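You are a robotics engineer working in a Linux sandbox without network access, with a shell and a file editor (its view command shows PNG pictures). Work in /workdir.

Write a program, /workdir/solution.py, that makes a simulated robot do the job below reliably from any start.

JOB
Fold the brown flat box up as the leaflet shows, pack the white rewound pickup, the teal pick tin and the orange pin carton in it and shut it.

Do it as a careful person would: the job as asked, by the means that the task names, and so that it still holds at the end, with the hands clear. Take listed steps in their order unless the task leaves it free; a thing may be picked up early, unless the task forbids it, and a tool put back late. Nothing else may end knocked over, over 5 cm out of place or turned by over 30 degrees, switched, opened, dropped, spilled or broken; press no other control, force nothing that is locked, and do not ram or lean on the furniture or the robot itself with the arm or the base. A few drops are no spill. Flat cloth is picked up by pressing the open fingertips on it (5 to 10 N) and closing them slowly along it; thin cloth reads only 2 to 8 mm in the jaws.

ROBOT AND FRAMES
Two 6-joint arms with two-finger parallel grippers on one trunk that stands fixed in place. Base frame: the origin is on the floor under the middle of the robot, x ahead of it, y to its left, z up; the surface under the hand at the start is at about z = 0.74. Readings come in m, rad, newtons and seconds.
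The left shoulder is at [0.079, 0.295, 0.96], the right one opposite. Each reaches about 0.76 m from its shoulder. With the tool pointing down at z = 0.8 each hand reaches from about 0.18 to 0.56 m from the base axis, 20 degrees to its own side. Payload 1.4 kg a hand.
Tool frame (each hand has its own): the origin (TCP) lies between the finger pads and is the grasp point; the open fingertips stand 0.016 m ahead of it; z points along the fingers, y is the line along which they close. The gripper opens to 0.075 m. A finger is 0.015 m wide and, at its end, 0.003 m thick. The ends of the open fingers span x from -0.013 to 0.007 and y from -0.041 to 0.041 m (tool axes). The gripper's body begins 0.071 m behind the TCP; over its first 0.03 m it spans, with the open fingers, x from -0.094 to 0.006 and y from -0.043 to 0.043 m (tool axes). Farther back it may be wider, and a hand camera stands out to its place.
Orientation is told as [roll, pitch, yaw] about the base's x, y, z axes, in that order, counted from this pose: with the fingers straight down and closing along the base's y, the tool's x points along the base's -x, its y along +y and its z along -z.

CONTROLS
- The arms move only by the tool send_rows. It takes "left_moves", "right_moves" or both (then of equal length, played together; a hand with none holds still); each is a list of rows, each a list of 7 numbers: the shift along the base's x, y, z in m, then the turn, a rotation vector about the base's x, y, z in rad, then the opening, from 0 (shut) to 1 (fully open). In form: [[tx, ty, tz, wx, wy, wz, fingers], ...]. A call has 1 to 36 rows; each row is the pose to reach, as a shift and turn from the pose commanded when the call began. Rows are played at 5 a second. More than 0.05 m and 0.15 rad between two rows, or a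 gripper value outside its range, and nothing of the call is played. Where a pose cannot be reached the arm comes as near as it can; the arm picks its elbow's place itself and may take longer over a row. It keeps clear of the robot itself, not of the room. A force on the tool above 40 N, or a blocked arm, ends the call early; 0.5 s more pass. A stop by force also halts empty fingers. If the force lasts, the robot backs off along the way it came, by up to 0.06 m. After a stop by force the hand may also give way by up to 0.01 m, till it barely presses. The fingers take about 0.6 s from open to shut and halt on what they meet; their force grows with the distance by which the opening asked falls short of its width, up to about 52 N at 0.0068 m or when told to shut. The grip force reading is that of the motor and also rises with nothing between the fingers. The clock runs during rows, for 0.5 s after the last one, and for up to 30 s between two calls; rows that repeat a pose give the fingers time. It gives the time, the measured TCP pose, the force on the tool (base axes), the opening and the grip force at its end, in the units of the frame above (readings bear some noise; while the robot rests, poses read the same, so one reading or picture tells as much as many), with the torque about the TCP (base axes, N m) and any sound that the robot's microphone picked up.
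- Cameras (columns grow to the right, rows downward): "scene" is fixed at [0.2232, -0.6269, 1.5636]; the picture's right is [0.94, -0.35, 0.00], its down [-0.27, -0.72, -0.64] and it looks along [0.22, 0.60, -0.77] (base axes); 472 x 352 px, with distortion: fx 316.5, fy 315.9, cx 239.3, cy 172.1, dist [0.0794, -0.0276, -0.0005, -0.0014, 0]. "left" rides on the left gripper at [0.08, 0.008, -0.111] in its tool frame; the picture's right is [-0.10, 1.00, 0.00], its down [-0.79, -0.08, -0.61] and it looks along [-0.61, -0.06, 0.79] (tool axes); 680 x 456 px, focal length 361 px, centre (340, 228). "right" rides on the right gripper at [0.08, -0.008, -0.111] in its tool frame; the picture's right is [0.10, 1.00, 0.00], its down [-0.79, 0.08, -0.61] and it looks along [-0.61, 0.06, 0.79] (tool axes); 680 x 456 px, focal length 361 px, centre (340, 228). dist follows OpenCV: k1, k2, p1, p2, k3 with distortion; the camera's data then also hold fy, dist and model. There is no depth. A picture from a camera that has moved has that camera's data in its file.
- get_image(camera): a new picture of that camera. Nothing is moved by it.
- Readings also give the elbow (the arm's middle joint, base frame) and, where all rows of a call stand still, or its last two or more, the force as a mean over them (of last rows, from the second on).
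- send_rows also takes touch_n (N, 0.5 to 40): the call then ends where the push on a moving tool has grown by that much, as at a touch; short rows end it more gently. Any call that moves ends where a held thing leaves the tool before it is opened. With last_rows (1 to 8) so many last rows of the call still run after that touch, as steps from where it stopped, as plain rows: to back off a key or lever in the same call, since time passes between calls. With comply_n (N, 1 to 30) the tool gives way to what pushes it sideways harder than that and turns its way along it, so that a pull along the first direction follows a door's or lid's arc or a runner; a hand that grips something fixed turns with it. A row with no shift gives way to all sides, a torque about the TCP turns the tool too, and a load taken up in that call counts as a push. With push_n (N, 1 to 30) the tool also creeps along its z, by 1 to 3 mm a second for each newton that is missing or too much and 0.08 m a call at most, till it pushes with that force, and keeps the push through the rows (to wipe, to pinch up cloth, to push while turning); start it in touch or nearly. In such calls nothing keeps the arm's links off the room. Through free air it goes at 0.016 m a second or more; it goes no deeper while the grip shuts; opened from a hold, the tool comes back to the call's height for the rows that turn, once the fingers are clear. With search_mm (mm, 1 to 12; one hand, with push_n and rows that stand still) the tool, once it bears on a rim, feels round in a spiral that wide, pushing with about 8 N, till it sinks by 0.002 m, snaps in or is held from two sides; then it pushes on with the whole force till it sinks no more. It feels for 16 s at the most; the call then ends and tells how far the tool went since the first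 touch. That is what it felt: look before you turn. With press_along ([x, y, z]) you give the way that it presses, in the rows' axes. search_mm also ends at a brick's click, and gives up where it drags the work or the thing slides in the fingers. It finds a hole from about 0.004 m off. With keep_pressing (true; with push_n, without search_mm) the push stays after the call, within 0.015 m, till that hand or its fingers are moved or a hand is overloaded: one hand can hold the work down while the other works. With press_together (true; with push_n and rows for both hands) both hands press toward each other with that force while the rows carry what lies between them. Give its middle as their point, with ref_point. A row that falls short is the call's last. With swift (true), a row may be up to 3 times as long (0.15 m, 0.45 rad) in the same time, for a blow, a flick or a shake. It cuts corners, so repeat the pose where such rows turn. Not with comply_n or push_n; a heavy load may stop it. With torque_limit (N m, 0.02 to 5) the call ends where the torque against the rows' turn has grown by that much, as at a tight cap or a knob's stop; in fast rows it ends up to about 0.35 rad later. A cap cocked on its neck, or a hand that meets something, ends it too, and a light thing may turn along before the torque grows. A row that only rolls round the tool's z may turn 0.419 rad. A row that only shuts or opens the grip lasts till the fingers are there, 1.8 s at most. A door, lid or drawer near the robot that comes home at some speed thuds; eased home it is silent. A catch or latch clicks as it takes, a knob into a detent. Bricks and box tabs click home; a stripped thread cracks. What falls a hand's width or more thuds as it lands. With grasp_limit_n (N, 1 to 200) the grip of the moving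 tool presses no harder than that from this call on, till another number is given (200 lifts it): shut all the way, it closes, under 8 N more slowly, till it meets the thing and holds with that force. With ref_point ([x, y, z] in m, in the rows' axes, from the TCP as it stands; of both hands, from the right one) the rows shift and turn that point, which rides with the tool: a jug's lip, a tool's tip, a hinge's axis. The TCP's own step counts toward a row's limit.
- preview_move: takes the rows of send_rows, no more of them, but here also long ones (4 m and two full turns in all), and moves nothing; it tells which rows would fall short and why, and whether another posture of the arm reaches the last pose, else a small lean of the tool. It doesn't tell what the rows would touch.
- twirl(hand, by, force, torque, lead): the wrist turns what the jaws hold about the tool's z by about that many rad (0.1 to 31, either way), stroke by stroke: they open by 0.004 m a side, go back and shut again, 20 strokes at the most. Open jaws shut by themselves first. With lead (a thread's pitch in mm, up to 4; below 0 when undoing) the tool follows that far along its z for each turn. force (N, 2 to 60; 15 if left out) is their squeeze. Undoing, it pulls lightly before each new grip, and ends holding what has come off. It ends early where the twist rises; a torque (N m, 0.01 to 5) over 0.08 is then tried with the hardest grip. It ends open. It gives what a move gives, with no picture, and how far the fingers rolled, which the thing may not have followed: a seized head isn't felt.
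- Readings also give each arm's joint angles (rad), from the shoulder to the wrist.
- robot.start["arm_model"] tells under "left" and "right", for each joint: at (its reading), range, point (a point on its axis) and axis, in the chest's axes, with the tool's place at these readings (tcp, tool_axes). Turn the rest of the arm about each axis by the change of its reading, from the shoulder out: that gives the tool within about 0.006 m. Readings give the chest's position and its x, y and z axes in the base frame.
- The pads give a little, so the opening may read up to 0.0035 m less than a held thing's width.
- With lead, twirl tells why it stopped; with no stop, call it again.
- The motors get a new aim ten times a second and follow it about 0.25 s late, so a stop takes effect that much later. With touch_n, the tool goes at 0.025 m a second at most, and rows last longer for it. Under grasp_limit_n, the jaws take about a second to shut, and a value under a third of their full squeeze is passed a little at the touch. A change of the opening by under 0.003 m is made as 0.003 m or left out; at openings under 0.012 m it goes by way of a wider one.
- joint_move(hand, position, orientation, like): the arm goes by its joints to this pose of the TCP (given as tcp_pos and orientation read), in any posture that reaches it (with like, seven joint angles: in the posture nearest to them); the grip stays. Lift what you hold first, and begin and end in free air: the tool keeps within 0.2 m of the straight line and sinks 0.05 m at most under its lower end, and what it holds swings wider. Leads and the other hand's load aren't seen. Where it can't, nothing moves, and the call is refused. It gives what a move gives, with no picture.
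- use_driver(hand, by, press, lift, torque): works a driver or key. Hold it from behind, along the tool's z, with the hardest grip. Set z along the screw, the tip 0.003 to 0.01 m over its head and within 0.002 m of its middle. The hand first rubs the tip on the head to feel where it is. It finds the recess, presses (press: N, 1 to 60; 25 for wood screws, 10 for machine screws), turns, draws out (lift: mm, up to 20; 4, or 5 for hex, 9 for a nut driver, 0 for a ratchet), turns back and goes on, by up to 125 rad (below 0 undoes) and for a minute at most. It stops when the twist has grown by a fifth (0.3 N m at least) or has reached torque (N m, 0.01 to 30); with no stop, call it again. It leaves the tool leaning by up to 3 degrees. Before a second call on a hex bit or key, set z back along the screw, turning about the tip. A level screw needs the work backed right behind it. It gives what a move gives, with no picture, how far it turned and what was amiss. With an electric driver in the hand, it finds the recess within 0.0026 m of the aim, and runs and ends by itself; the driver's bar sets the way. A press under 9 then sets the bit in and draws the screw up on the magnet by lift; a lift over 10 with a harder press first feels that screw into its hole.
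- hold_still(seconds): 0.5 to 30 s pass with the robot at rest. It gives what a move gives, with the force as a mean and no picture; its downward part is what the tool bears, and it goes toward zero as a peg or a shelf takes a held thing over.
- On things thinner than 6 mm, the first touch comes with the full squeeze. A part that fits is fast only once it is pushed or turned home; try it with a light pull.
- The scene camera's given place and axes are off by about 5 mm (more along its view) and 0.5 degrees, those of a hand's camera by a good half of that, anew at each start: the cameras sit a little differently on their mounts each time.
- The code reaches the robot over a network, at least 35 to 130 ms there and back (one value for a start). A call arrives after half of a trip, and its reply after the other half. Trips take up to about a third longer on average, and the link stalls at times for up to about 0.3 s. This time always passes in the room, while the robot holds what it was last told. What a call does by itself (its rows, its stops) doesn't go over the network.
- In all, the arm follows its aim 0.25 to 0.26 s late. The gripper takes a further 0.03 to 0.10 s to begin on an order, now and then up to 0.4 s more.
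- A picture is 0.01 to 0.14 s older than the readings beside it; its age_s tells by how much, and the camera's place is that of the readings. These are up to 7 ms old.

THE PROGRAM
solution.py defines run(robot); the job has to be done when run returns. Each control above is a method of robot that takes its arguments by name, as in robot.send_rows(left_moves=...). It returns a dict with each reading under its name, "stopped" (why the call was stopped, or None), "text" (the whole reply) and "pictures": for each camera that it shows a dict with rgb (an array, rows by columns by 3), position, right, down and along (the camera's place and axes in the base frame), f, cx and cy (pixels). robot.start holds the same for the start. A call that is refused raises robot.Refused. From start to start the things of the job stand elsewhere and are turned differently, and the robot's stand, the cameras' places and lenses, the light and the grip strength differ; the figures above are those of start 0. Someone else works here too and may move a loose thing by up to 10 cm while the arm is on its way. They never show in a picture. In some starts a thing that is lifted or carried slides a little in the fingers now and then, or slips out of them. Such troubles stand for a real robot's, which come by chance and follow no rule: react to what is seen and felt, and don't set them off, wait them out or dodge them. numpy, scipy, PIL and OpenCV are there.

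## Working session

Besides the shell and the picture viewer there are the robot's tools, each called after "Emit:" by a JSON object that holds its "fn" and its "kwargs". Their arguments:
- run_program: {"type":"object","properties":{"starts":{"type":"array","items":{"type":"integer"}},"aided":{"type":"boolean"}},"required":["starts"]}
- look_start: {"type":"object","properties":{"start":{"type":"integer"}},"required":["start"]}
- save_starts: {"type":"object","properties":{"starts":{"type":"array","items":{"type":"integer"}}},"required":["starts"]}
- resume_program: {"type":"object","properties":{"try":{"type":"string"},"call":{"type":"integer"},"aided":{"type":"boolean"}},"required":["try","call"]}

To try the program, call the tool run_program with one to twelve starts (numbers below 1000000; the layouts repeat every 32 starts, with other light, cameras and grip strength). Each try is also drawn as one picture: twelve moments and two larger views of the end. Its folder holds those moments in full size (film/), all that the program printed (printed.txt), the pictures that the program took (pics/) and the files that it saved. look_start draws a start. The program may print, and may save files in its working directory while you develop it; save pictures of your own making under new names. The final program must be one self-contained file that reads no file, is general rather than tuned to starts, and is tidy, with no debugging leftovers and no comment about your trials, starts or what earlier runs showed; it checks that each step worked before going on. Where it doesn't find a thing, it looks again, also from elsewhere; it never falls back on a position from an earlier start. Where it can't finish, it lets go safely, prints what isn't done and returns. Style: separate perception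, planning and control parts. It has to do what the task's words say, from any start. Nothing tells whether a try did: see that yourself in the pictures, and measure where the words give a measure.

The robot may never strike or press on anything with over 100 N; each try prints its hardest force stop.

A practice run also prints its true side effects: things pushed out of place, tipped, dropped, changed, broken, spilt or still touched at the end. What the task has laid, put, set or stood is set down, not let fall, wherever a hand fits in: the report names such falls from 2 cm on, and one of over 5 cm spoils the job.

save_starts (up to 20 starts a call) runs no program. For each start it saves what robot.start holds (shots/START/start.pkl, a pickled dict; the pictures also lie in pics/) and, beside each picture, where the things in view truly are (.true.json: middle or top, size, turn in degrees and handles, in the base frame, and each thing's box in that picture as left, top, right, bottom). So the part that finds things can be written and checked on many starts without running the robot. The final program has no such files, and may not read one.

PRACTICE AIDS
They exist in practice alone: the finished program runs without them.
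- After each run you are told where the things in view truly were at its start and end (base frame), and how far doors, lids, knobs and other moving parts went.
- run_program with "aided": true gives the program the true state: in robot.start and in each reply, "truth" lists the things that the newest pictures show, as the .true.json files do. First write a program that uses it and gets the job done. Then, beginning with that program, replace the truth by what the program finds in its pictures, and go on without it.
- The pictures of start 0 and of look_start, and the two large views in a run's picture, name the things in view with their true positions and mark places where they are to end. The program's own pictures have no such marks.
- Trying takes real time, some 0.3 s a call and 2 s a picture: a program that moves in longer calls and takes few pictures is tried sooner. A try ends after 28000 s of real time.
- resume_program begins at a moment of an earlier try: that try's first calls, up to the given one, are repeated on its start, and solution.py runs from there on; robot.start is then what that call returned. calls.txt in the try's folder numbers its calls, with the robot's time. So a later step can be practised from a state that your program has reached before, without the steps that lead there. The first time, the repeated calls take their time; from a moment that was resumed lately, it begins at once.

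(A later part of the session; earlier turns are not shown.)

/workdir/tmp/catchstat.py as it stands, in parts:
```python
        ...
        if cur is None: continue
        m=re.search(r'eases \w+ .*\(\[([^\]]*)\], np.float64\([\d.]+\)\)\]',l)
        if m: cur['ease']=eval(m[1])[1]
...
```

View /workdir/tmp/m.png

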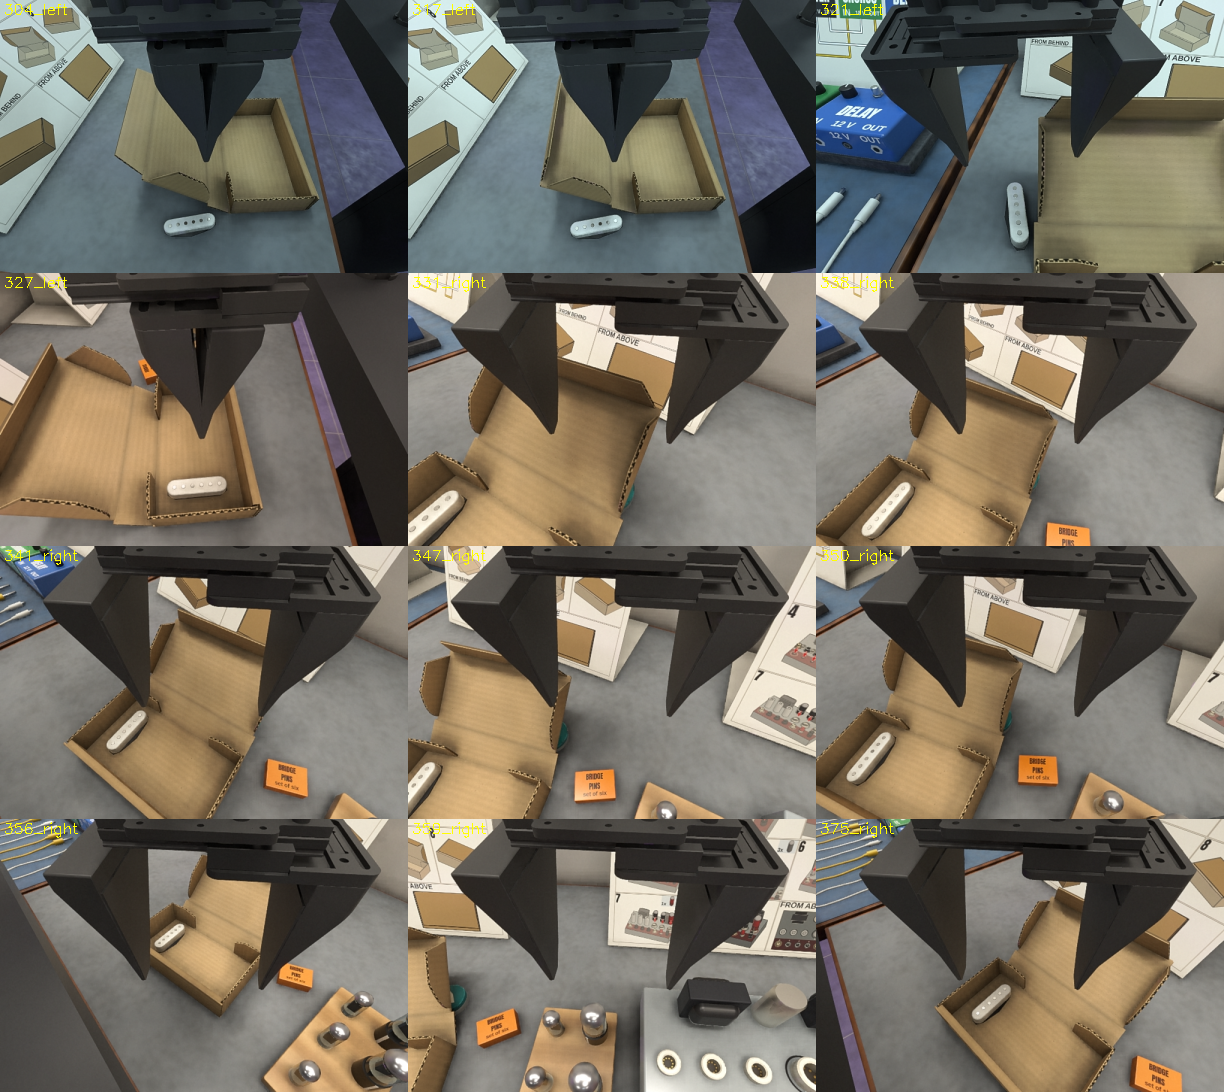

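```bash
cd /workdir; for k in 36 51; do echo "== $k"; sed -n '/^carton right/,$p' runs/103_start$k/log.txt | sed -E 's/ (LS|RS|lfe|rfe|lbe|rbe|FW|top|IW)=[0-9]+//g; s/, /,/g; s/tip//g; s/ STOP.*left the tool.*/ STOP/' | cut -c1-200 | head -42; done
```

```text
== 36
carton right [-3.   5.1]
[312] 953s picked: box[368,10,741] -78 t0 |r [141.1,-26.1,4.6] P[-0.9,0.9,-2.3] w33
[313] 956s over: BW=42 lid=1 box[368,10,741] -78 t0 |r [-14.6,4.7,63.0] P[-0.0,1.4,-2.1] w33
[315] 959s put: BW=42 lid=1 box[368,10,741] -78 t0 |r [-10.4,2.0,7.2] P[-0.2,1.4,-3.4] w33
  [318] fit side r n172 s0.95 d[2.3,1.3,-0.7] -0.3 rw=92/87
[321] 974s packed: BW=42 lid=1 flap=71 lw=94 box[368,10,741] -78 t0 |r [304.4,-136.2,200.4] P[0.0,0.1,-0.5] w0
  in box carton [-12.4   7.3]
  [324] fit shut r n251 s0.99 d[-0.7,-1.4,-2.1] 0.2 rw=98/87
shut right 0
[325] 987s held: BW=42 lw=94 rw=87 box[370,7,741] -77 t0 |l [-84.7,-49.6,47.3] P[-3.4,-0.7,-13.4] w0
[327] 992s upright: BW=91 lid=15 flap=71 lw=94 rw=87 box[370,7,742] -78 t0 |r [12.0,-1.3,117.3] P[0.1,-2.5,-0.0] w75 |l [-84.2,-48.4,47.6] P[-5.0,1.3,-11.5] w0
[328] 994s over: BW=91 lid=43 flap=71 lw=94 rw=87 box[370,7,741] -78 t0 |r [9.1,-18.5,85.6] P[0.7,-4.5,-0.4] w75 |l [-84.1,-49.4,47.1] P[-6.4,-0.8,-10.9] w0
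[329] 997s bent [ 1.3 -7.  -1.3] 1.5: BW=90 lid=38 flap=121 lw=94 rw=86 box[369,6,741] -78 t0 |r [10.7,2.1,85.2] P[0.3,0.5,-2.2] w48
[330] 998s bent [ 2.3 -5.7 -0.9] 0.0: BW=91 lid=38 flap=121 lw=94 rw=86 box[369,6,741] -78 t0 |r [9.7,0.9,84.9] P[0.4,-1.0,-1.6] w48
[331] 999s bent [ 2.4 -6.  -1. ] 0.0: BW=91 lid=38 flap=121 lw=94 rw=86 box[369,6,741] -78 t0 |r [9.6,1.1,84.9] P[0.5,-1.2,-1.5] w48
[332] 1000s blocked [  3.3 -15.9  -7.4] 0.0: BW=91 lid=43 flap=118 lw=94 rw=86 box[369,6,741] -78 t0 |r [8.7,1.3,69.8] P[0.9,-3.6,-1.0] w48
[334] 1005s bent [  0.3 -17.7  -0.6] 1.5: BW=90 lid=19 flap=113 lw=94 rw=86 box[367,4,741] -80 t0 |r [11.7,13.7,87.4] P[-0.8,-2.4,-1.8] w49
[335] 1006s bent [  0.5 -18.2  -0.4] 0.0: BW=90 lid=18 flap=116 lw=94 rw=86 box[367,4,741] -80 t0 |r [11.5,14.2,87.2] P[-0.3,-4.4,-0.6] w47
[336] 1007s bent [  0.4 -18.2  -0.1] 0.0: BW=90 lid=18 flap=116 lw=94 rw=86 box[367,4,741] -80 t0 |r [11.6,14.2,86.9] P[-0.2,-4.5,-0.3] w47
[337] 1008s blocked [  1.4 -17.7  -6.4] 0.0: BW=91 lid=38 flap=121 lw=94 rw=86 box[367,4,741] -80 t0 |r [10.6,3.0,70.7] P[0.0,-3.5,-1.7] w47
[339] 1013s bent [ -1.2 -22.6   1.2] 1.5: BW=90 lid=10 flap=119 lw=94 rw=86 box[364,2,741] -82 t0 |r [13.2,19.4,88.5] P[-1.3,-3.4,-3.0] w47
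[340] 1014s bent [ -1.  -21.6   1.1] 0.0: BW=91 lid=10 flap=119 lw=94 rw=86 box[364,2,741] -82 t0 |r [13.0,18.4,88.5] P[-0.9,-5.0,-1.9] w47
[341] 1015s bent [ -1.1 -21.6   1.4] 0.0: BW=91 lid=10 flap=119 lw=94 rw=86 box[364,2,741] -82 t0 |r [13.1,18.4,88.2] P[-0.8,-5.0,-1.6] w47
[342] 1016s blocked [  0.2 -18.6  -6.3] 0.0: BW=91 lid=33 flap=123 lw=94 rw=86 box[364,2,741] -82 t0 |r [11.8,3.9,72.7] P[-0.3,-4.4,-1.8] w47
shut: the right hand is out of reach at [ 0.4 -0.   0.9]
[343] 1020s setback: BW=91 lid=12 flap=98 lw=94 rw=86 box[362,0,741] -83 t0 |l [-84.2,-49.8,47.2] P[-6.0,-0.8,-11.4] w0 |r [13.4,9.0,91.7] P[-1.5,-6.1,-2.6] w64
  [351] fit shut r n231 s0.94 d[17.8,-29.8,-2.3] -18.2 BW?=48/49 lid?=22/20/87 rw=100/86 flap=65/72
  [354] fit shut l n264 s1.00 d[1.5,3.1,0.7] -0.6 BW?=46/49 lid?=22/20 lw=110/94 rw=92/86 flap=85/72
shut left 1
[355] 1072s held: BW=49 lw=94 rw=86 box[344,-13,742] -96 t0 |r [87.0,-49.3,46.0] P[-2.0,-0.2,-16.1] w0
[357] 1076s upright: lid=43 flap=71 lw=94 rw=86 box[344,-13,741] -96 t0 |l [-10.9,-22.1,92.5] P[-0.8,-3.1,0.2] w75 |r [87.1,-47.9,46.1] P[-2.8,2.2,-16.6] w0
[358] 1078s over: BW=91 lid=43 flap=71 lw=94 rw=86 box[344,-13,741] -96 t0 |l [-8.9,-15.4,85.1] P[-0.6,-4.8,-0.3] w75 |r [86.3,-49.4,45.9] P[1.1,-0.9,-14.6] w0
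[359] 1081s bent [ -4.3 -13.   -1. ] 1.5: BW=90 lid=31 flap=123 lw=94 rw=86 box[344,-13,741] -96 t0 |l [-7.7,10.5,86.4] P[-0.6,-1.6,-0.4] w49
[360] 1082s bent [ -3.8 -11.5  -0.3] 0.0: BW=91 lid=31 flap=123 lw=94 rw=86 box[344,-13,741] -96 t0 |l [-8.2,9.0,85.7] P[-1.0,-3.0,0.8] w49
[361] 1083s bent [ -3.8 -11.6  -0.5] 0.0: BW=91 lid=31 flap=123 lw=94 rw=86 box[344,-13,741] -96 t0 |l [-8.2,9.1,85.9] P[-0.7,-2.7,-0.2] w49
   resumed 2
[363] 1087s blocked [ -5.6 -21.2  -9. ] 0.0: BW=91 lid=33 flap=80 lw=94 rw=86 box[343,-13,741] -96 t0 |l [-6.4,7.7,70.9] P[-1.6,-7.8,2.0] w48
[365] 1092s bent [ -3.9 -20.3   4.8] 1.5: BW=91 lid=12 flap=108 lw=94 rw=86 box[342,-12,741] -95 t0 |l [-8.1,18.8,83.4] P[-2.1,-3.1,4.5] w52
   resumed 0
[367] 1095s bent [ -3.  -14.3   1.8] 0.0: BW=79 lid=14 flap=72 lw=94 rw=86 box[320,-10,741] -94 t0 |l [-9.0,12.8,86.4] P[-0.5,-3.0,-0.3] w48
[368] 1095s bent [ -2.9 -14.2   2. ] 0.0: BW=79 lid=14 flap=72 lw=94 rw=86 box[319,-10,741] -94 t0 |l [-9.1,12.7,86.2] P[-0.6,-3.0,0.1] w48
[369] 1097s blocked [ -4.6 -10.   -6.3] 0.0: BW=89 lid=25 flap=81 lw=94 rw=86 box[319,-10,741] -94 t0 |l [-7.4,-3.6,70.2] P[-0.2,-1.1,-4.5] w48
== 51
carton right [-5.  -4.5]
[307] 941s picked: BW=40 lid=1 flap=72 rw=88 box[372,-19,741] -84 t0 |r [164.4,168.5,4.0] P[-0.0,-0.2,0.6] w0
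carton: the jaws didn't shut on it as they should
[307] 941s setback: BW=40 lid=1 flap=72 rw=88 box[372,-19,741] -84 t0 |l [-335.6,-33.1,199.3] P[0.7,-0.2,3.1] w0 |r [164.4,168.5,4.0] P[-0.0,-0.2,0.6] w0
carton right [-6.5 -1.1]
[327] 967s picked: BW=40 lid=1 flap=72 rw=88 box[372,-19,741] -84 t0 |r [219.8,189.2,2.4] P[0.3,-1.2,2.9] w33
[328] 971s over: BW=40 lid=1 lw=94 rw=88 box[372,-19,741] -84 t0 |r [-15.2,3.5,62.0] P[0.8,-0.3,1.3] w33
[330] 974s put: BW=40 lid=1 lw=94 rw=88 box[372,-19,741] -84 t0 |r [-12.1,3.0,7.7] P[0.1,0.3,-2.2] w33
  [333] fit side r n185 s0.94 d[1.6,1.8,0.2] -0.2/88
[348] 1002s packed: BW=40 lid=1 flap=72 lw=94 box[372,-19,741] -84 t0 |r [296.6,-124.3,199.6] P[-0.2,-0.5,-1.4] w0
  in box carton [-12.8   4.6]
  [351] fit shut l n259 s0.98 d[3.8,-0.2,0.0] 0.0 lw=104/94
shut left 0
[352] 1013s held: BW=40 lw=94 rw=88 box[372,-19,741] -84 t0 |r [86.9,-50.1,44.0] P[2.4,-0.8,-11.9] w0
[354] 1018s upright: BW=91 lid=14 flap=72 lw=94 rw=88 box[372,-18,741] -84 t0 |l [-10.0,-2.3,117.7] P[-0.8,-2.8,0.7] w75 |r [86.7,-49.6,44.4] P[3.0,0.7,-11.7] w0
[355] 1021s over: BW=91 lid=43 flap=72 lw=94 rw=88 box[371,-18,741] -84 t0 |l [-7.6,-19.8,86.7] P[-1.3,-4.4,-1.2] w75 |r [86.4,-50.0,44.2] P[3.1,-0.9,-11.6] w0
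   resumed 8
   resumed 0
[358] 1027s bent [ -3.4 -11.3  -2.4] 1.5: BW=90 lid=32 flap=124 lw=94 rw=88 box[371,-18,741] -84 t0 |l [-8.6,5.8,86.6] P[-1.0,-1.2,-0.9] w45
[359] 1028s bent [ -3.8 -10.4  -2.1] 0.0: BW=91 lid=32 flap=124 lw=94 rw=88 box[371,-18,741] -84 t0 |l [-8.2,4.9,86.3] P[-0.9,-2.3,-1.1] w45
[360] 1029s bent [ -3.8 -10.4  -2.1] 0.0: BW=91 lid=32 flap=124 lw=94 rw=88 box[371,-18,741] -84 t0 |l [-8.2,4.9,86.3] P[-0.9,-2.3,-1.1] w45
[361] 1030s blocked [ -4.7 -14.7  -9.4] 0.0: BW=91 lid=43 flap=120 lw=94 rw=87 box[371,-18,741] -84 t0 |l [-7.3,-0.6,72.1] P[-0.3,-3.4,-3.6] w45
[363] 1036s bent [ -2.4 -18.8  -0.3] 1.5: BW=90 lid=18 flap=117 lw=94 rw=87 box[369,-17,741] -83 t0 |l [-9.6,14.1,87.4] P[-0.9,-3.6,0.5] w47
   resumed 0
[365] 1038s bent [ -2.5 -17.8  -1. ] 0.0: BW=91 lid=15 flap=116 lw=94 rw=87 box[367,-17,741] -83 t0 |l [-9.5,13.1,88.1] P[-0.9,-4.8,-0.0] w45
[366] 1039s bent [ -2.5 -17.9  -0.9] 0.0: BW=91 lid=15 flap=116 lw=94 rw=87 box[367,-17,741] -83 t0 |l [-9.5,13.2,88.0] P[-0.9,-4.8,0.1] w45
[367] 1040s blocked [ -3.6 -16.7  -9.5] 0.0: BW=91 lid=35 flap=118 lw=94 rw=87 box[367,-17,741] -83 t0 |l [-8.4,1.4,74.2] P[1.1,-3.1,-5.2] w45
[369] 1045s bent [ -2.5 -20.6   2.4] 1.5: BW=91 lid=11 flap=121 lw=94 rw=87 box[366,-17,741] -83 t0 |l [-9.5,16.7,87.6] P[-1.2,-3.5,1.0] w46
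[370] 1046s bent [ -3.1 -19.6   2.9] 0.0: BW=91 lid=11 flap=122 lw=94 rw=87 box[366,-17,741] -82 t0 |l [-8.9,15.8,87.1] P[-1.6,-5.0,1.8] w46
[371] 1047s bent [ -3.  -19.7   2.9] 0.0: BW=91 lid=11 flap=122 lw=94 rw=87 box[366,-17,741] -82 t0 |l [-9.0,15.8,87.1] P[-1.6,-5.0,1.8] w46
[372] 1048s blocked [ -3.6 -18.   -7.4] 0.0: BW=91 lid=33 flap=123 lw=94 rw=87 box[365,-17,741] -82 t0 |l [-8.4,2.5,74.1] P[-0.4,-4.5,-2.5] w45
[374] 1054s bent [ -2.4 -21.8   4.5] 1.5: BW=91 lid=7 flap=127 lw=94 rw=87 box[364,-16,741] -82 t0 |l [-9.6,18.8,88.4] P[-0.6,-3.7,-0.4] w46
   resumed 0
[376] 1056s bent [ -4.  -17.    4.2] 0.0: BW=78 lid=6 flap=107 lw=94 rw=87 box[339,-18,741] -84 t0 |l [-8.0,13.9,88.7] P[-1.6,-3.9,0.9] w44
[377] 1057s bent [ -3.9 -16.8   4.1] 0.0: BW=78 lid=6 flap=107 lw=94 rw=87 box[339,-18,741] -84 t0 |l [-8.1,13.7,88.8] P[-1.6,-3.9,0.8] w44
[378] 1058s bent [-3.9 -7.1 -3.5] 0.0: BW=90 lid=17 flap=121 lw=94 rw=87 box[339,-18,741] -84 t0 |l [-8.1,-8.4,72.2] P[-0.8,-1.4,-2.2] w44
[379] 1059s bent [-3.6 -4.8 -5.9] 0.0: BW=90 lid=27 flap=121 lw=94 rw=87 box[339,-18,741] -84 t0 |l [-8.4,-12.0,67.6] P[0.7,-0.2,-5.5] w44
[380] 1060s blocked [-3.6 -3.6 -7.5] 0.0: BW=88 lid=38 flap=121 lw=94 rw=87 box[339,-18,741] -84 t0 |l [-8.4,-13.9,62.1] P[2.4,3.1,-8.9] w44
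shut: the flap doesn't go into the box
[381] 1064s setback: BW=81 lid=5 flap=100 lw=94 rw=87 box[334,-16,742] -81 t1 |l [-11.0,0.1,90.3] P[-1.2,-3.0,3.7] w57 |r [85.8,-48.8,42.0] P[8.3,-2.4,-6.8] w0
  [391] fit shut l n218 s0.93 d[-24.1,-52.2,-0.7] 19.7 BW?=47/49 lid?=21/19/89 lw=104/94 flap=59/74
carry left [347.    4.1] -64.0
```

```bash
cd /workdir; for k in 52 56 46 36 51 33 47 44 48 49 34; do echo -n "$k: "; grep -E '^wing (left|right)|s (behind|astride|twisted|let go|flap|over):' runs/103_start$k/log.txt | sed -n '/^wing/,$p' | sed -E 's/^\[[0-9]+\] [0-9]+s //; s/ (LS|RS|lfe|rfe|lbe|rbe|FW|top|IW|BW)=-?[0-9]+//g; s/ box\[.*//; s/ \|.*//' | grep -v '^over:.*lid=1\b' | grep -v '^over:$' | head -10 | tr '\n' ';' | sed 's/: /:/g; s/flap=/f/g; s/lid=/l/g' | cut -c1-300; echo; done; grep -h "lid wing turns" runs/103_start*/*.txt | head -3; ls runs/103_start36 | head -30 | tr '\n' ' '
```

```text
52: wing left 0;astride:l1 lw=40;twisted:l8 f-14 lw=160;let go:f-1 lw=94;wing right 0;behind:f-1;twisted:l5 f-16 lw=94 rw=150;let go:f-5 lw=94 rw=88;flap:l1 f73 rw=88;

56: wing left 0;astride:l1 lw=39;twisted:l6 f-14 lw=157 rw=20;let go:f-1 lw=93;wing right 0;behind:f-1 rw=20;twisted:l6 f-10 lw=93 rw=156;let go:l1 f-1 lw=93 rw=92;flap:l1 f72 lw=93;

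46: wing left 0;astride:l1 lw=40;twisted:l6 f-13 lw=156;let go:f-1 lw=92;wing right 0;behind:f-1;twisted:l4 f-14 lw=92 rw=152;let go:l1 f-3 lw=92 rw=90;flap:l1 f72 lw=92;

36: wing left 0;astride:l1 lw=40;twisted:l5 f-16 lw=159;let go:f-5 lw=94;wing right 0;behind:f-5;twisted:l1 f-10 lw=94 rw=147;let go:f-5 lw=94 rw=87;flap:l1 f71 lw=94;over:l43 f71 lw=94 rw=87;

51: wing left 0;astride:l1 lw=40;twisted:l6 f-14 lw=160;let go:f-1 lw=95;wing right 0;behind:f-1;twisted:l6 f-13 lw=95 rw=148;let go:l1 f-3 lw=95 rw=88;flap:l1 f72 lw=94;over:l43 f72 lw=94 rw=88;

33: wing left 0;astride:lw=41;twisted:l9 f-14 lw=159;let go:f-1 lw=94;wing right 0;behind:f-1;twisted:l5 f-15 lw=94 rw=155;let go:l1 f-4 lw=94 rw=92;flap:l1 f74 lw=94;over:l59 f73 lw=94 rw=92;

47: wing left 0;astride:l1 lw=42;twisted:l4 f-16 lw=158;let go:l1 f-5 lw=94;wing right 0;behind:f-5;twisted:l4 f-10 lw=94 rw=149;let go:l2 f-5 lw=94 rw=88;flap:l3 f71 lw=94;over:l3 lw=94;

44: wing left 0;astride:l1 lw=41;twisted:l7 f-15 lw=160;let go:f-1 lw=95;wing right 0;behind:f-1;twisted:l5 f-16 lw=95 rw=156;let go:l1 f-5 lw=95 rw=92;flap:l1 f73 lw=95;over:l56 f72 lw=95 rw=92;

48: wing left 0;astride:l1 lw=40;twisted:l5 f-15 lw=158 rw=24;let go:l1 f-1 lw=93;wing right 0;astride:f-1 rw=24;twisted:l4 f-16 lw=93 rw=156;let go:l1 f-4 lw=93 rw=93;flap:l1 f70 lw=93;over:f70 lw=93;

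49: wing left 0;astride:lw=23;twisted:l6 f-10 lw=159 rw=37;let go:f-1 lw=94 rw=37;wing right 0;astride:f-1 rw=37;twisted:l5 f-16 lw=94 rw=160;let go:f-5 lw=94 rw=95;flap:l1 f71 lw=94;over:l55 f71 lw=94 rw=95;

34: wing left 0;astride:l1 lw=41;twisted:l4 f-16 lw=159;let go:l1 f-5 lw=94;wing right 0;behind:l1 f-4;twisted:l5 f-13 lw=94 rw=152;let go:l1 f-5 lw=94 rw=90;flap:l1 f73 lw=94;over:l-1 f72 rw=90;

calls.txt ck_back5_0.pkl ck_carton_0.pkl ck_catch8_0.pkl ck_catch8_1.pkl ck_ears10_0.pkl ck_ears9_0.pkl ck_flap2_0.pkl ck_lip6_0.pkl ck_lip6_1.pkl ck_over.pkl ck_pickup_0.pkl ck_r130.pkl ck_roll7_0.pkl ck_s0.pkl ck_shut1_0.pkl ck_shut1_1.pkl ck_side11_0.pkl ck_side11_1.pkl ck_side12_0.pkl ck_tin_0.pkl ck_wing3_0.pkl ck_wing4_0.pkl cks.txt film film.png log.pkl log.txt pics printed.txt 
```

```bash
cd /workdir; for k in 40 52 56 46 36 51 33 47 44 48 49 34; do echo "== $k"; sed -n '/^catch .* 0/,/^roll/p' runs/103_start$k/log.txt | grep -E '^catch (l|r)|eases catch|s (touch2?|push|eased|bite|hooked|up):' | grep -v hooked | sed -E 's/^\[[0-9]+\] [0-9]+s //; s/ (LS|RS|lfe|rfe|lbe|rbe|BW)=-?[0-9]+//g; s/ box\[[^]]*\] -?[0-9]+ t0//; s/, /,/g; s/tip//; s/ w7[0-9]//; s/ \|[lr] //; s/  eases catch //; s/np.float64//g; s/\.0\b//g; s/catch //' | tr '\n' ' ' | sed -E 's/ (left|right) ([1-9])/\n\1 \2/g' | cut -c1-330; echo; done
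```

```text
== 40
left 0 [([0,7,0],(1.1)),([0,14,0],(0.5))] touch: FW=1 top=1 lid=2[-66.9,-135.3,4.5] P[1.4,-1.6,-11.8] push: top=1 lid=2[-59.4,-135.5,4.6] P[9.2,0.1,-3.5] eased: top=1 lid=2[-58.1,-135.5,4.6] P[9,-0.1,-3.4] eased: top=1 lid=2[-55.2,-139.8,5.5] P[8.1,1,0.7] eased: top=1 lid=2[-55.2,-140.7,6.4] P[7.9,0.7,1.2] bite: top=1 lid=2[-55.
left 1 [([0,7,0],(1.5)),([0,14,0],(0.5))] up: FW=8 lid=2[-35.6,-45.2,75.2] P[-0.6,0.1,1.6]
left 2 [([0,7,0],(2.1)),([0,14,0],(0.5))] up: FW=9 IW=1 lid=2[-36.2,-44.6,75.8] P[0,-0.1,-1.1]
right 3 [([0,0,0],(0)),([0,14,0],(0.5))] up: FW=91 top=5 IW=4 lid=1[51,-50.2,75.6] P[-4.9,1.6,1.2] 

== 52
left 0 [([0,7,0],(13.2)),([0,0,0],(0))] touch:[-67.6,-135.1,4.6] P[2,-1.3,-10.4] push:[-51.6,-134.6,6.2] P[6.7,-0.5,-3.6] bite:[-51.9,-134.4,6] P[6.8,-0.5,-4.3] up: IW=1[-33.2,-36.2,78.3] P[0.3,-0.1,-1.8]
left 1 [([0,7,0],(13.6)),([0,0,0],(0))] touch: IW=1[-67.9,-135.2,4.6] P[1.6,-1.2,-10.3] push: IW=1[-51.6,-135,6.1] P[6.9,-0.5,-5.2] bite: IW=1[-51.9,-134.9,6] P[7,-0.5,-5.1] up: FW=82 top=6 IW=4[-53.5,-53.1,78.6] P[7.2,2.6,-3.8] 

== 56
left 0 [([0,7,0],(1)),([0,0,0],(0))] touch:[-68.2,-134.1,3.8] P[1.4,-1.5,-10.8] push:[-54.6,-134.1,4.4] P[7.5,-0.7,-5.3] eased:[-52.8,-134.7,5] P[7.1,-0.5,-3.3] bite:[-52.9,-134.4,4.6] P[7.2,-0.6,-5.6] up: IW=1[-35.3,-38.7,75.8] P[-0,-0.1,-0.5]
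left 1 [([0,7,0],(1.1)),([0,0,0],(0))] touch: IW=1[-67.5,-134.3,4] P[1.1,-1.5,-10.2] push: IW=1[-53.1,-134.2,5.1] P[7,-0.8,-6.1] bite: IW=1[-53.1,-134.3,4.8] P[7.2,-0.6,-5.3] up: FW=78 top=6 IW=5[-54.9,-55.6,77.4] P[7.2,3.1,-4.2] 

== 46
right 0 [([0,7,0],(0.7)),([0,0,0],(0))] touch:[67.2,-134.7,4.3] P[-1.9,-1.5,-11.2] push:[50.8,-135.1,5.9] P[-6.7,-0.3,-5.5] bite: FW=1[51.1,-134.8,6] P[-7.4,-0.6,-7.8] up: FW=81 top=6 IW=4[53.4,-54.2,77.8] P[-7.4,3.1,-4] 

== 36
left 0 [([0,7,0],(1.1)),([0,0,0],(0))] touch:[-66,-135.1,4.9] P[1.7,-1.6,-11.5] push:[-50.4,-135.2,6.4] P[6.9,-0.4,-6.6] bite:[-50.4,-135,6.2] P[6.8,-0.3,-5.2] up: top=1 IW=1[-30.9,-36.9,79] P[-0.5,-0.1,0.5]
left 1 [([0,7,0],(1.3)),([0,0,0],(0))] touch: top=1 IW=1[-65.6,-136.6,4.8] P[1.1,-1,-9.5] push: top=1 IW=1[-51,-135.5,6.1] P[6.8,-0.2,-4] bite: top=1 IW=1[-50.9,-135.2,6.1] P[7,-0.3,-5.2] up: FW=77 top=6 IW=5[-54.2,-57.1,79.3] P[7.4,3.4,-5.3] 

== 51
left 0 [([0,0,0],(0.1)),([0,0,0],(0))] touch: FW=1[-68,-136.7,4.3] P[0.9,0.2,-9.2] push: FW=1[-51.5,-135.3,5.7] P[7.2,0.3,-6.3] bite: FW=1[-51.5,-135.4,5.5] P[7.2,0.1,-5.9] up: FW=91 top=6 IW=5[-52.2,-47.1,77.2] P[5.8,1.9,0.1] 

== 33
left 0 [([0,7,0],(0.8)),([0,0,0],(0))] touch:[-67.6,-135.4,4.9] P[2.2,-1.6,-11.5] push:[-52.8,-135.6,5.8] P[7.5,-0.3,-3.9] bite:[-53,-135.2,5.9] P[7.3,-0.3,-4.7] up: FW=68 top=8 IW=7[-56.8,-62.6,80.4] P[8.3,4.6,-5.1] 

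== 47
left 0 [([0,7,0],(0.7)),([0,0,0],(0))] touch:[-66.8,-134.8,3.6] P[0.8,-0.9,-5.6] push:[-51.7,-135.6,4.9] P[6.1,0,-2.9] bite:[-51.3,-135.7,4.9] P[6.5,-0.1,-4] up: top=1 IW=1[-31.4,-36.9,77.2] P[-0.4,-0.1,0.2]
left 1 [([0,7,0],(0.7)),([0,0,0],(0))] touch: top=1 IW=1[-66.1,-136.1,3.5] P[0.9,-0.8,-6.6] push: FW=1 top=1 IW=1[-50.6,-136,5.2] P[6.6,-0.1,-4] bite: FW=1 top=1 IW=1[-50.8,-136,3.1] P[6,0.8,-0.9] up: FW=82 top=6 IW=5[-53,-54.9,76.7] P[6.9,2.7,-4.1] 

== 44
left 0 [([0,7,0],(0.8)),([0,0,0],(0))] touch: FW=1[-66.9,-135.4,3.4] P[1,-0.8,-6.9] push: FW=1[-51.4,-134.9,5] P[6.5,-0.3,-2.7] bite: FW=1[-51.7,-134.6,4.8] P[6.8,-0.4,-4.3] up: FW=83 top=6 IW=4[-55.3,-52.7,77.2] P[7.7,2.3,-3.4] 

== 48
left 0 [([0,7,0],(0.7)),([0,0,0],(0))] touch:[-66.8,-135.4,4.5] P[1.3,-0.8,-7.9] push:[-51.6,-135.4,5.4] P[7,-0.1,-3.8] bite:[-51.9,-135.2,5.3] P[7.1,-0.1,-3.7] up:[-30,-35.5,77.7] P[-0.7,-0.2,0.9]
left 1 [([0,7,0],(0.7)),([0,0,0],(0))] touch:[-66.4,-135.3,4.3] P[1.1,-0.7,-7.6] push:[-51.5,-135.5,6] P[7,-0.1,-5.7] bite:[-51.5,-135.3,5.6] P[7,-0.2,-4.1] up: FW=30[-45.8,-48.7,77.9] P[4.9,2.2,-1.8]
left 2 [([0,7,0],(0.7)),([0,0,0],(0))] up: FW=80 top=4 IW=2[-57.3,-54.7,75.1] P[7.5,2.4,-1.8] 

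== 49
right 0 [([0,7,0],(0.7)),([0,0,0],(0))] touch:[68.9,-135.4,3] P[-1.4,-0.7,-6.5] push:[52.2,-134.2,4.8] P[-6.7,-0.4,-5.4] bite:[52.4,-134.3,4.2] P[-7.4,-0.4,-5.1] up: FW=25[38,-38.6,75.9] P[-0.9,0.3,0.7]
right 1 [([0,7,0],(0.7)),([0,0,0],(0))] up: FW=91 top=5 IW=4[51.8,-48.3,74.3] P[-5.9,1.4,-1.6] 

== 34
left 0 [([0,0,0],(0)),([0,0,0],(0))] touch: top=-2 IW=-2[-69.9,-135.8,0.1] P[0,0.1,0.4] push: top=-1 IW=-1[-51.5,-134.8,0.9] P[6.2,-0.2,-2.3] bite: top=-2 IW=-2[-52.1,-134.9,-0.2] P[5.8,0.1,-0.5] up: FW=86 top=6 IW=4[-53.5,-51,77.3] P[6.6,2.1,-1.5] 
```

```bash
cd /workdir; sed -n '/^catch left 0/,$p' runs/103_start40/log.txt | sed -E 's/ (LS|RS|lfe|rfe|lbe|rbe)=[0-9]+//g; s/, /,/g; s/tip//g; s/np.float64//g' | cut -c1-210; grep -n "" runs/103_start40/calls.txt | sed -n '150,153p'; ls runs/103_start40/pics | grep png | tail -22 | tr '\n' ' '
```

```text
catch left 0
  eases catch [([0.0,7.0,0.0],(1.1)),([0.0,14.0,0.0],(0.5))]
[155] 475s touch: FW=1 top=1 BW=3 lid=2 box[310,105,741] -123 t0 |l [-66.9,-135.3,4.5] P[1.4,-1.6,-11.8] w72
[156] 477s push: top=1 BW=3 lid=2 box[310,105,741] -123 t0 |l [-59.4,-135.5,4.6] P[9.2,0.1,-3.5] w73
[157] 478s eased: top=1 BW=3 lid=2 box[310,105,741] -123 t0 |l [-58.1,-135.5,4.6] P[9.0,-0.1,-3.4] w73
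[158] 478s eased: top=1 BW=3 lid=2 box[310,105,741] -123 t0 |l [-55.2,-139.8,5.5] P[8.1,1.0,0.7] w73
[159] 479s eased: top=1 BW=3 lid=2 box[310,105,741] -123 t0 |l [-55.2,-140.7,6.4] P[7.9,0.7,1.2] w73
[160] 482s bite: top=1 BW=3 lid=2 box[310,105,741] -123 t0 |l [-55.2,-140.5,4.9] P[7.6,1.6,-0.3] w72
[160] 482s hooked: top=1 BW=3 lid=2 box[310,105,741] -123 t0 |l [-55.2,-140.5,4.9] P[7.6,1.6,-0.3] w72
[161] 486s up: FW=7 BW=3 lid=2 box[310,106,741] -122 t0 |l [-35.2,-42.3,75.5] P[-0.9,0.1,1.9] w72
catch: the finger lost the inner wall's edge
[161] 486s setback: FW=7 BW=3 lid=2 box[310,106,741] -122 t0 |l [-35.2,-42.3,75.5] P[-0.9,0.1,1.9] w72 |r [32.4,-0.8,-0.5] P[-2.0,2.5,-15.1] w0
  [169] fit catch l n169 s0.89 d[-0.5,-1.3,1.9] 0.5 FW?=9/7/89
catch left 1
  eases catch [([0.0,7.0,0.0],(1.5)),([0.0,14.0,0.0],(0.5))]
[171] 513s hooked: FW=7 BW=2 lid=2 box[309,106,741] -122 t0 |l [-55.8,-135.3,18.1] P[7.1,1.0,2.0] w73
[172] 517s up: FW=8 BW=2 lid=2 box[309,106,741] -122 t0 |l [-35.6,-45.2,75.2] P[-0.6,0.1,1.6] w72
catch: the finger lost the inner wall's edge
[172] 517s setback: FW=8 BW=2 lid=2 box[309,106,741] -122 t0 |l [-35.6,-45.2,75.2] P[-0.6,0.1,1.6] w72 |r [32.1,-0.7,-0.5] P[-2.6,2.3,-16.0] w0
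  [180] fit catch l n171 s0.90 d[-0.6,-2.6,1.6] 0.3 FW?=10/8/89
catch left 2
  eases catch [([0.0,7.0,0.0],(2.1)),([0.0,14.0,0.0],(0.5))]
[182] 543s hooked: FW=8 BW=2 lid=2 box[307,108,741] -122 t0 |l [-55.2,-134.8,21.7] P[8.0,0.5,-0.5] w73
[183] 547s up: FW=9 IW=1 BW=2 lid=2 box[306,108,741] -121 t0 |l [-36.2,-44.6,75.8] P[0.0,-0.1,-1.1] w72
catch: the finger lost the inner wall's edge
[183] 547s setback: FW=9 IW=1 BW=2 lid=2 box[306,108,741] -121 t0 |l [-36.2,-44.6,75.8] P[0.0,-0.1,-1.1] w72 |r [32.6,0.7,-0.3] P[-3.3,1.2,-16.8] w0
carry left [327.   79.1] -44.0
  [191] fit side l n178 s0.86 d[0.2,-1.4,1.3] 0.6 
[193] 573s gripped: FW=9 IW=1 BW=1 lid=2 box[305,107,742] -121 t0 |l [-97.7,8.8,23.0] P[-0.1,-0.2,-1.8] w2
[194] 579s drawn: FW=9 IW=1 BW=1 lid=1 box[328,82,742] -44 t0 |l [-17.3,-57.5,23.7] P[0.7,0.5,-4.0] w2
  [199] fit catch r n160 s0.90 d[-4.1,0.4,1.4] -0.4 FW?=10/9/91
catch right 3
  eases catch [([0.0,0.0,0.0],(0.0)),([0.0,14.0,0.0],(0.5))]
[201] 601s hooked: FW=9 BW=1 lid=1 box[328,81,741] -43 t0 |r [53.1,-134.0,20.0] P[-5.8,0.3,2.9] w72
[202] 605s up: FW=91 top=5 IW=4 BW=1 lid=1 box[328,81,741] -44 t0 |r [51.0,-50.2,75.6] P[-4.9,1.6,1.2] w72
  [208] fit catch r n155 s0.93 d[-1.7,-1.4,0.5] 0.2 FW?=53/50
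carry left [334.   56.4] -33.99999999999999
  [211] fit side l n195 s0.94 d[5.2,-3.6,0.3] -0.2 
[213] 642s gripped: FW=50 top=1 IW=1 box[327,80,742] -44 t0 |l [-96.9,8.2,22.0] P[0.2,-0.2,-0.5] w2
[214] 644s drawn: FW=50 top=1 IW=1 box[338,60,742] -33 t0 |l [-74.2,-17.1,22.4] P[0.1,-0.2,-0.6] w2
  [219] fit roll r n155 s0.92 d[-4.1,3.5,0.1] -0.1 
roll right 0
  eases roll [([0.0,0.0,0.0],(0.0)),([0.0,8.0,0.0],(0.2))]
roll: stopped in row 13 (left hand): the force on the tool passed its limit at 42 N (the readings are from after the stop); the commanded pose is now the measured one
[221] 662s setback: FW=91 top=46 IW=9 box[339,61,741] -33 t0 |l [-39.7,12.9,6.5] P[0.0,0.0,0.0] w0 |r [37.6,-45.1,71.7] P[0.0,0.0,0.0] w39 STOP stopped in row 13 (left hand): the force on the tool passed its li
  [231] fit roll r n146 s0.97 d[-1.9,39.4,0.3] 9.2 FW?=54/52 top?=17/24 IW?=7/1/90
  [234] fit side r n208 s0.90 d[-0.9,-0.8,-1.4] -0.0 
150:150 460.2 s send_rows
151:151 461.9 s send_rows
152:152 465.7 s send_rows
153:153 465.8 s get_image
038_left.png 064_left.png 068_left.png 078_right.png 098_right.png 102_left.png 112_left.png 139_left.png 143_left.png 152_right.png 177_right.png 181_left.png 190_left.png 207_left.png 219_left.png 231_left.png 240_right.png 250_right.png 253_left.png 262_right.png 275_right.png 278_right.png 
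```

```bash
cd /workdir; for k in 56 51 44 49 34; do echo "== $k"; grep -B4 -m1 '^side: not yet' runs/103_start$k/log.txt | sed -E 's/^\[[0-9]+\] [0-9]+s //; s/, /,/g; s/tip//; s/ box\[[^]]*\] -?[0-9]+ t0//' | cut -c1-150 | head -4; done; for k in 33 47 44 48 49 34; do grep -E 's over: BW=9' runs/103_start$k/log.txt | sed -E 's/ (LS|RS|lfe|rfe|lbe|rbe|FW|top|IW)=[0-9]+//g; s/, /,/g; s/tip//g; s/ box\[[^]]*\] -?[0-9]+ t0//' | cut -c1-130; done; grep -A14 '^shut: the flap doesn' runs/103_start36/log.txt | cut -c1-250 | sed -E 's/ (LS|RS|lfe|rfe|lbe|rbe|FW|top|IW)=[0-9]+//g'; tail -4 runs/103_start36/calls.txt
```

```text
== 56
caught 34 33: LS=34 |l [-130.8,-0.1,24.0] P[14.4,-0.0,-5.2] w0
caught 39 37: LS=38 |l [-128.8,-0.2,26.8] P[13.9,0.1,-6.1] w0
peak: LS=24 |l [-132.8,-0.6,9.3] P[22.5,-2.7,-15.0] w0
  [45] fit side l n170 s0.91 d[2.3,-0.7,0.8] 0.2 LS?=1/26 lfe?=7/0 lbe?=6/0
== 51
caught 32 33: LS=90 RS=34 lfe=-39 lbe=-39 |r [127.7,-1.1,24.4] P[-14.5,0.2,-5.9] w0
caught 37 36: LS=90 RS=37 lfe=-39 lbe=-39 |r [126.5,-1.2,26.4] P[-14.0,0.2,-5.2] w0
peak: LS=90 RS=8 lfe=-39 lbe=-39 |r [133.7,-2.4,-0.2] P[-19.5,-1.9,-9.8] w0
  [71] fit side r n172 s0.90 d[-1.8,-2.7,0.7] -0.0 RS?=2/22 rfe?=7/0 rbe?=6/0
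== 44
caught 33 34: LS=35 |l [-130.6,1.3,24.4] P[14.6,-0.4,-7.2] w0
caught 38 37: LS=39 |l [-129.1,1.4,26.7] P[13.8,-0.3,-6.3] w0
peak: LS=19 |l [-135.5,-2.0,5.8] P[21.5,-3.5,-15.3] w0
  [45] fit side l n141 s0.85 d[1.6,-1.2,0.6] 0.1 LS?=10/26 lfe?=15/0 lbe?=6/0
== 49
caught 26 30: LS=32 |l [-128.5,-2.0,22.0] P[14.1,0.1,-5.9] w0
caught 31 36: LS=39 |l [-126.0,-2.1,25.4] P[14.0,-0.1,-6.9] w0
peak: LS=8 |l [-131.7,-6.2,-0.8] P[18.3,-0.9,-12.5] w0
  [71] fit side l n167 s0.96 d[3.8,-1.7,0.1] 0.3 LS?=3/18 lfe?=4/0 lbe?=4/0
== 34
caught 27 29: LS=89 RS=31 lfe=-38 lbe=-38 |r [128.9,-1.0,21.7] P[-14.5,0.4,-5.2] w0
caught 32 35: LS=89 RS=37 lfe=-38 lbe=-38 |r [126.5,-1.5,25.3] P[-14.3,0.5,-7.0] w0
peak: LS=89 RS=6 lfe=-38 lbe=-38 |r [133.2,-2.0,-1.5] P[-19.5,-2.6,-11.6] w0
  [69] fit side r n176 s0.96 d[-2.2,-3.0,1.2] 0.2 RS?=11/20 rfe?=4/0 rbe?=4/0
shut: the flap doesn't go into the box
[381] 1120s setback: BW=81 flap=83 lw=94 rw=86 box[301, -7, 742] -89 t0 |l tip[-11.3, -0.3, 92.9] P[-2.4, -0.4, 7.3] w61 |r tip[87.1, -54.5, 43.8] P[4.6, -0.0, -11.0] w0
382 1121.9 s send_rows
383 1123.4 s send_rows
384 1125.0 s send_rows
385 1127.1 s send_rows
```

```bash
cd /workdir; diff <(sed -n '/^class Flap/,/^def ear_way/p' dev_bak9/p3_job.py) <(sed -n '/^class Flap/,/^def ear_way/p' dev/p3_job.py); diff <(sed -n '/def touch_mat/,/def turn_ears/p' dev_bak9/p4_run.py) <(sed -n '/def touch_mat/,/def turn_ears/p' dev/p4_run.py); cat runs/099_start*/printed.txt | cut -c1-60 | sort | uniq -c | sort -rn; grep -hE "^side: |^wing: " runs/09[0-8]_start*/log.txt runs/089_start*/log.txt | cut -c1-50 | sort | uniq -c; ls -d runs/089_* runs/09[0-8]_* | wc -l; cat dev/trace.py
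```

```text
2c2
<     """A side or a wing that lies flat, to be folded up and over by one hand's shut fingers."""
---
>     """A panel that lies flat, to be lifted by one hand's shut fingers.
4,6c4,9
<     KINDS = {  # hinge, depth, the crease's moment, the press on the edge, the peak angle, the usual lean
<         "side": ((96.5, 0), 43.4, 180, 15, 160, 0),
<         "wing": ((92, 166), 35.5, 210, 17, 164, -22),
---
>     A side is folded up and over. A wing is only bent up to a lip, since the flat lid offers no other hold.
>     """
> 
>     KINDS = {  # panel, hinge, depth, the crease's moment, the press on the edge, the peak angle, the usual lean
>         "side": ("side", (96.5, 0), 43.4, 180, 15, 160, 0),
>         "lip": ("wing", (92, 166), 35.5, 210, 17, 75, -22),
11c14
<         hinge, self.depth, self.moment, self.press, self.peak, lean = self.KINDS[kind]
---
>         self.name, hinge, self.depth, self.moment, self.press, self.peak, lean = self.KINDS[kind]
65c68
<         """Gets under the edge of a panel that rests at an angle, and takes it far past upright.
---
>         """Gets under the edge of a panel that rests at an angle, and takes it to its peak.
73,77c76,82
<         return ([self.sliding(self.BESIDE, 0.6 * self.depth), self.way(-self.depth - 10, 4, 28), self.on_edge(17, 0)]
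<                 + [self.on_edge(angle, share(angle)) for angle in steps(21, 75, 6)]
<                 + [self.on_face(angle, share(angle) * push) for angle in steps(80, 130, 12)]
<                 + [self.on_face(angle, np.interp(angle, [130, self.peak], [share(130) * push, 14]))
<                    for angle in steps(135, self.peak, 6)])
---
>         ways = [self.sliding(self.BESIDE, 0.6 * self.depth), self.way(-self.depth - 10, 4, 28), self.on_edge(17, 0)]
>         ways += [self.on_edge(angle, share(angle)) for angle in steps(21, 75, 6)]
>         if self.peak > 130:
>             ways += [self.on_face(angle, share(angle) * push) for angle in steps(80, 130, 12)]
>             ways += [self.on_face(angle, np.interp(angle, [130, self.peak], [share(130) * push, 14]))
>                      for angle in steps(135, self.peak, 6)]
>         return ways
80c85,87
<         return [self.on_face(angle) for angle in steps(self.peak - 10, 70, 20)] + [self.way(-25, 75, 20)]
---
>         if self.peak > 130:
>             return [self.on_face(angle) for angle in steps(self.peak - 10, 70, 20)] + [self.way(-25, 75, 20)]
>         return [self.on_edge(55, 0), self.on_edge(35, 0), self.way(-self.depth - 10, 15, 28), self.way(-self.depth - 10, 75, 20)]
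60c60
<         """Creases a flat side or wing far past upright, so that it springs back to upright."""
---
>         """Creases a flat side or wing far past the angle at which it is to stay, since it springs back."""
63c63
<         rest = self.angles.get(f"{end} {kind}", 0)
---
>         rest = self.angles.get(f"{end} {flat.name}", 0)
76c76
<         self.angles[f"{end} {kind}"] = 0.58 * flap.peak
---
>         self.angles[f"{end} {flap.name}"] = 0.58 * flap.peak
     12 The box is folded, packed and shut.
      5 catch: the finger lost the inner wall's edge
      4 side: not yet as it should be: left side
      2 wing: not yet as it should be: right wing
      2 wing: not yet as it should be: left wing
      1 wing: the fingertips didn't meet the edge
      1 tin: stopped in row 5 (right hand): the held thing left the 
      1 side: the fingertips lost the edge
      1 side: not yet as it should be: right side
      1 pickup: it isn't where it was
      1 carton: the jaws didn't shut on it as they should
      1 back: the left hand is out of reach at [0.332 0.162 0.853]
      1 back: the left hand is out of reach at [0.33  0.163 0.853]
      4 side: the fingertips lost the edge
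      1 wing: not yet as it should be: left wing
      4 wing: the fingertips didn't meet the edge
     21 wing: the fingertips lost the edge
      2 wing: the fingertips rode over the edge
31
import sys; sys.path.insert(0,'/workdir/dev')
from h import *
# trace.py run ckrun ckname hand first last
run,ckrun,name,hand,a,b=sys.argv[1:7]
d=pickle.load(open(f'/workdir/runs/{ckrun}/ck_{name}.pkl','rb')); arm=d['arms'][hand]; B=d['extra']['B']
L=pickle.load(open(f'/workdir/runs/{run}/log.pkl','rb')); n0=int(sys.argv[7]) if len(sys.argv)>7 else 0
for i,(n,k,o) in enumerate(L):
    if int(a)<=i+n0<=int(b) and n!='get_image':
        arm.update(o); print(i+n0,n,o['time'],(apply(inverse(B)@arm.tool,TIP)*1000).round(1),arm.force@B[:3,:3],round(arm.width*1000,1),o[hand+'_gripper_force'],o.get('stopped'))
```

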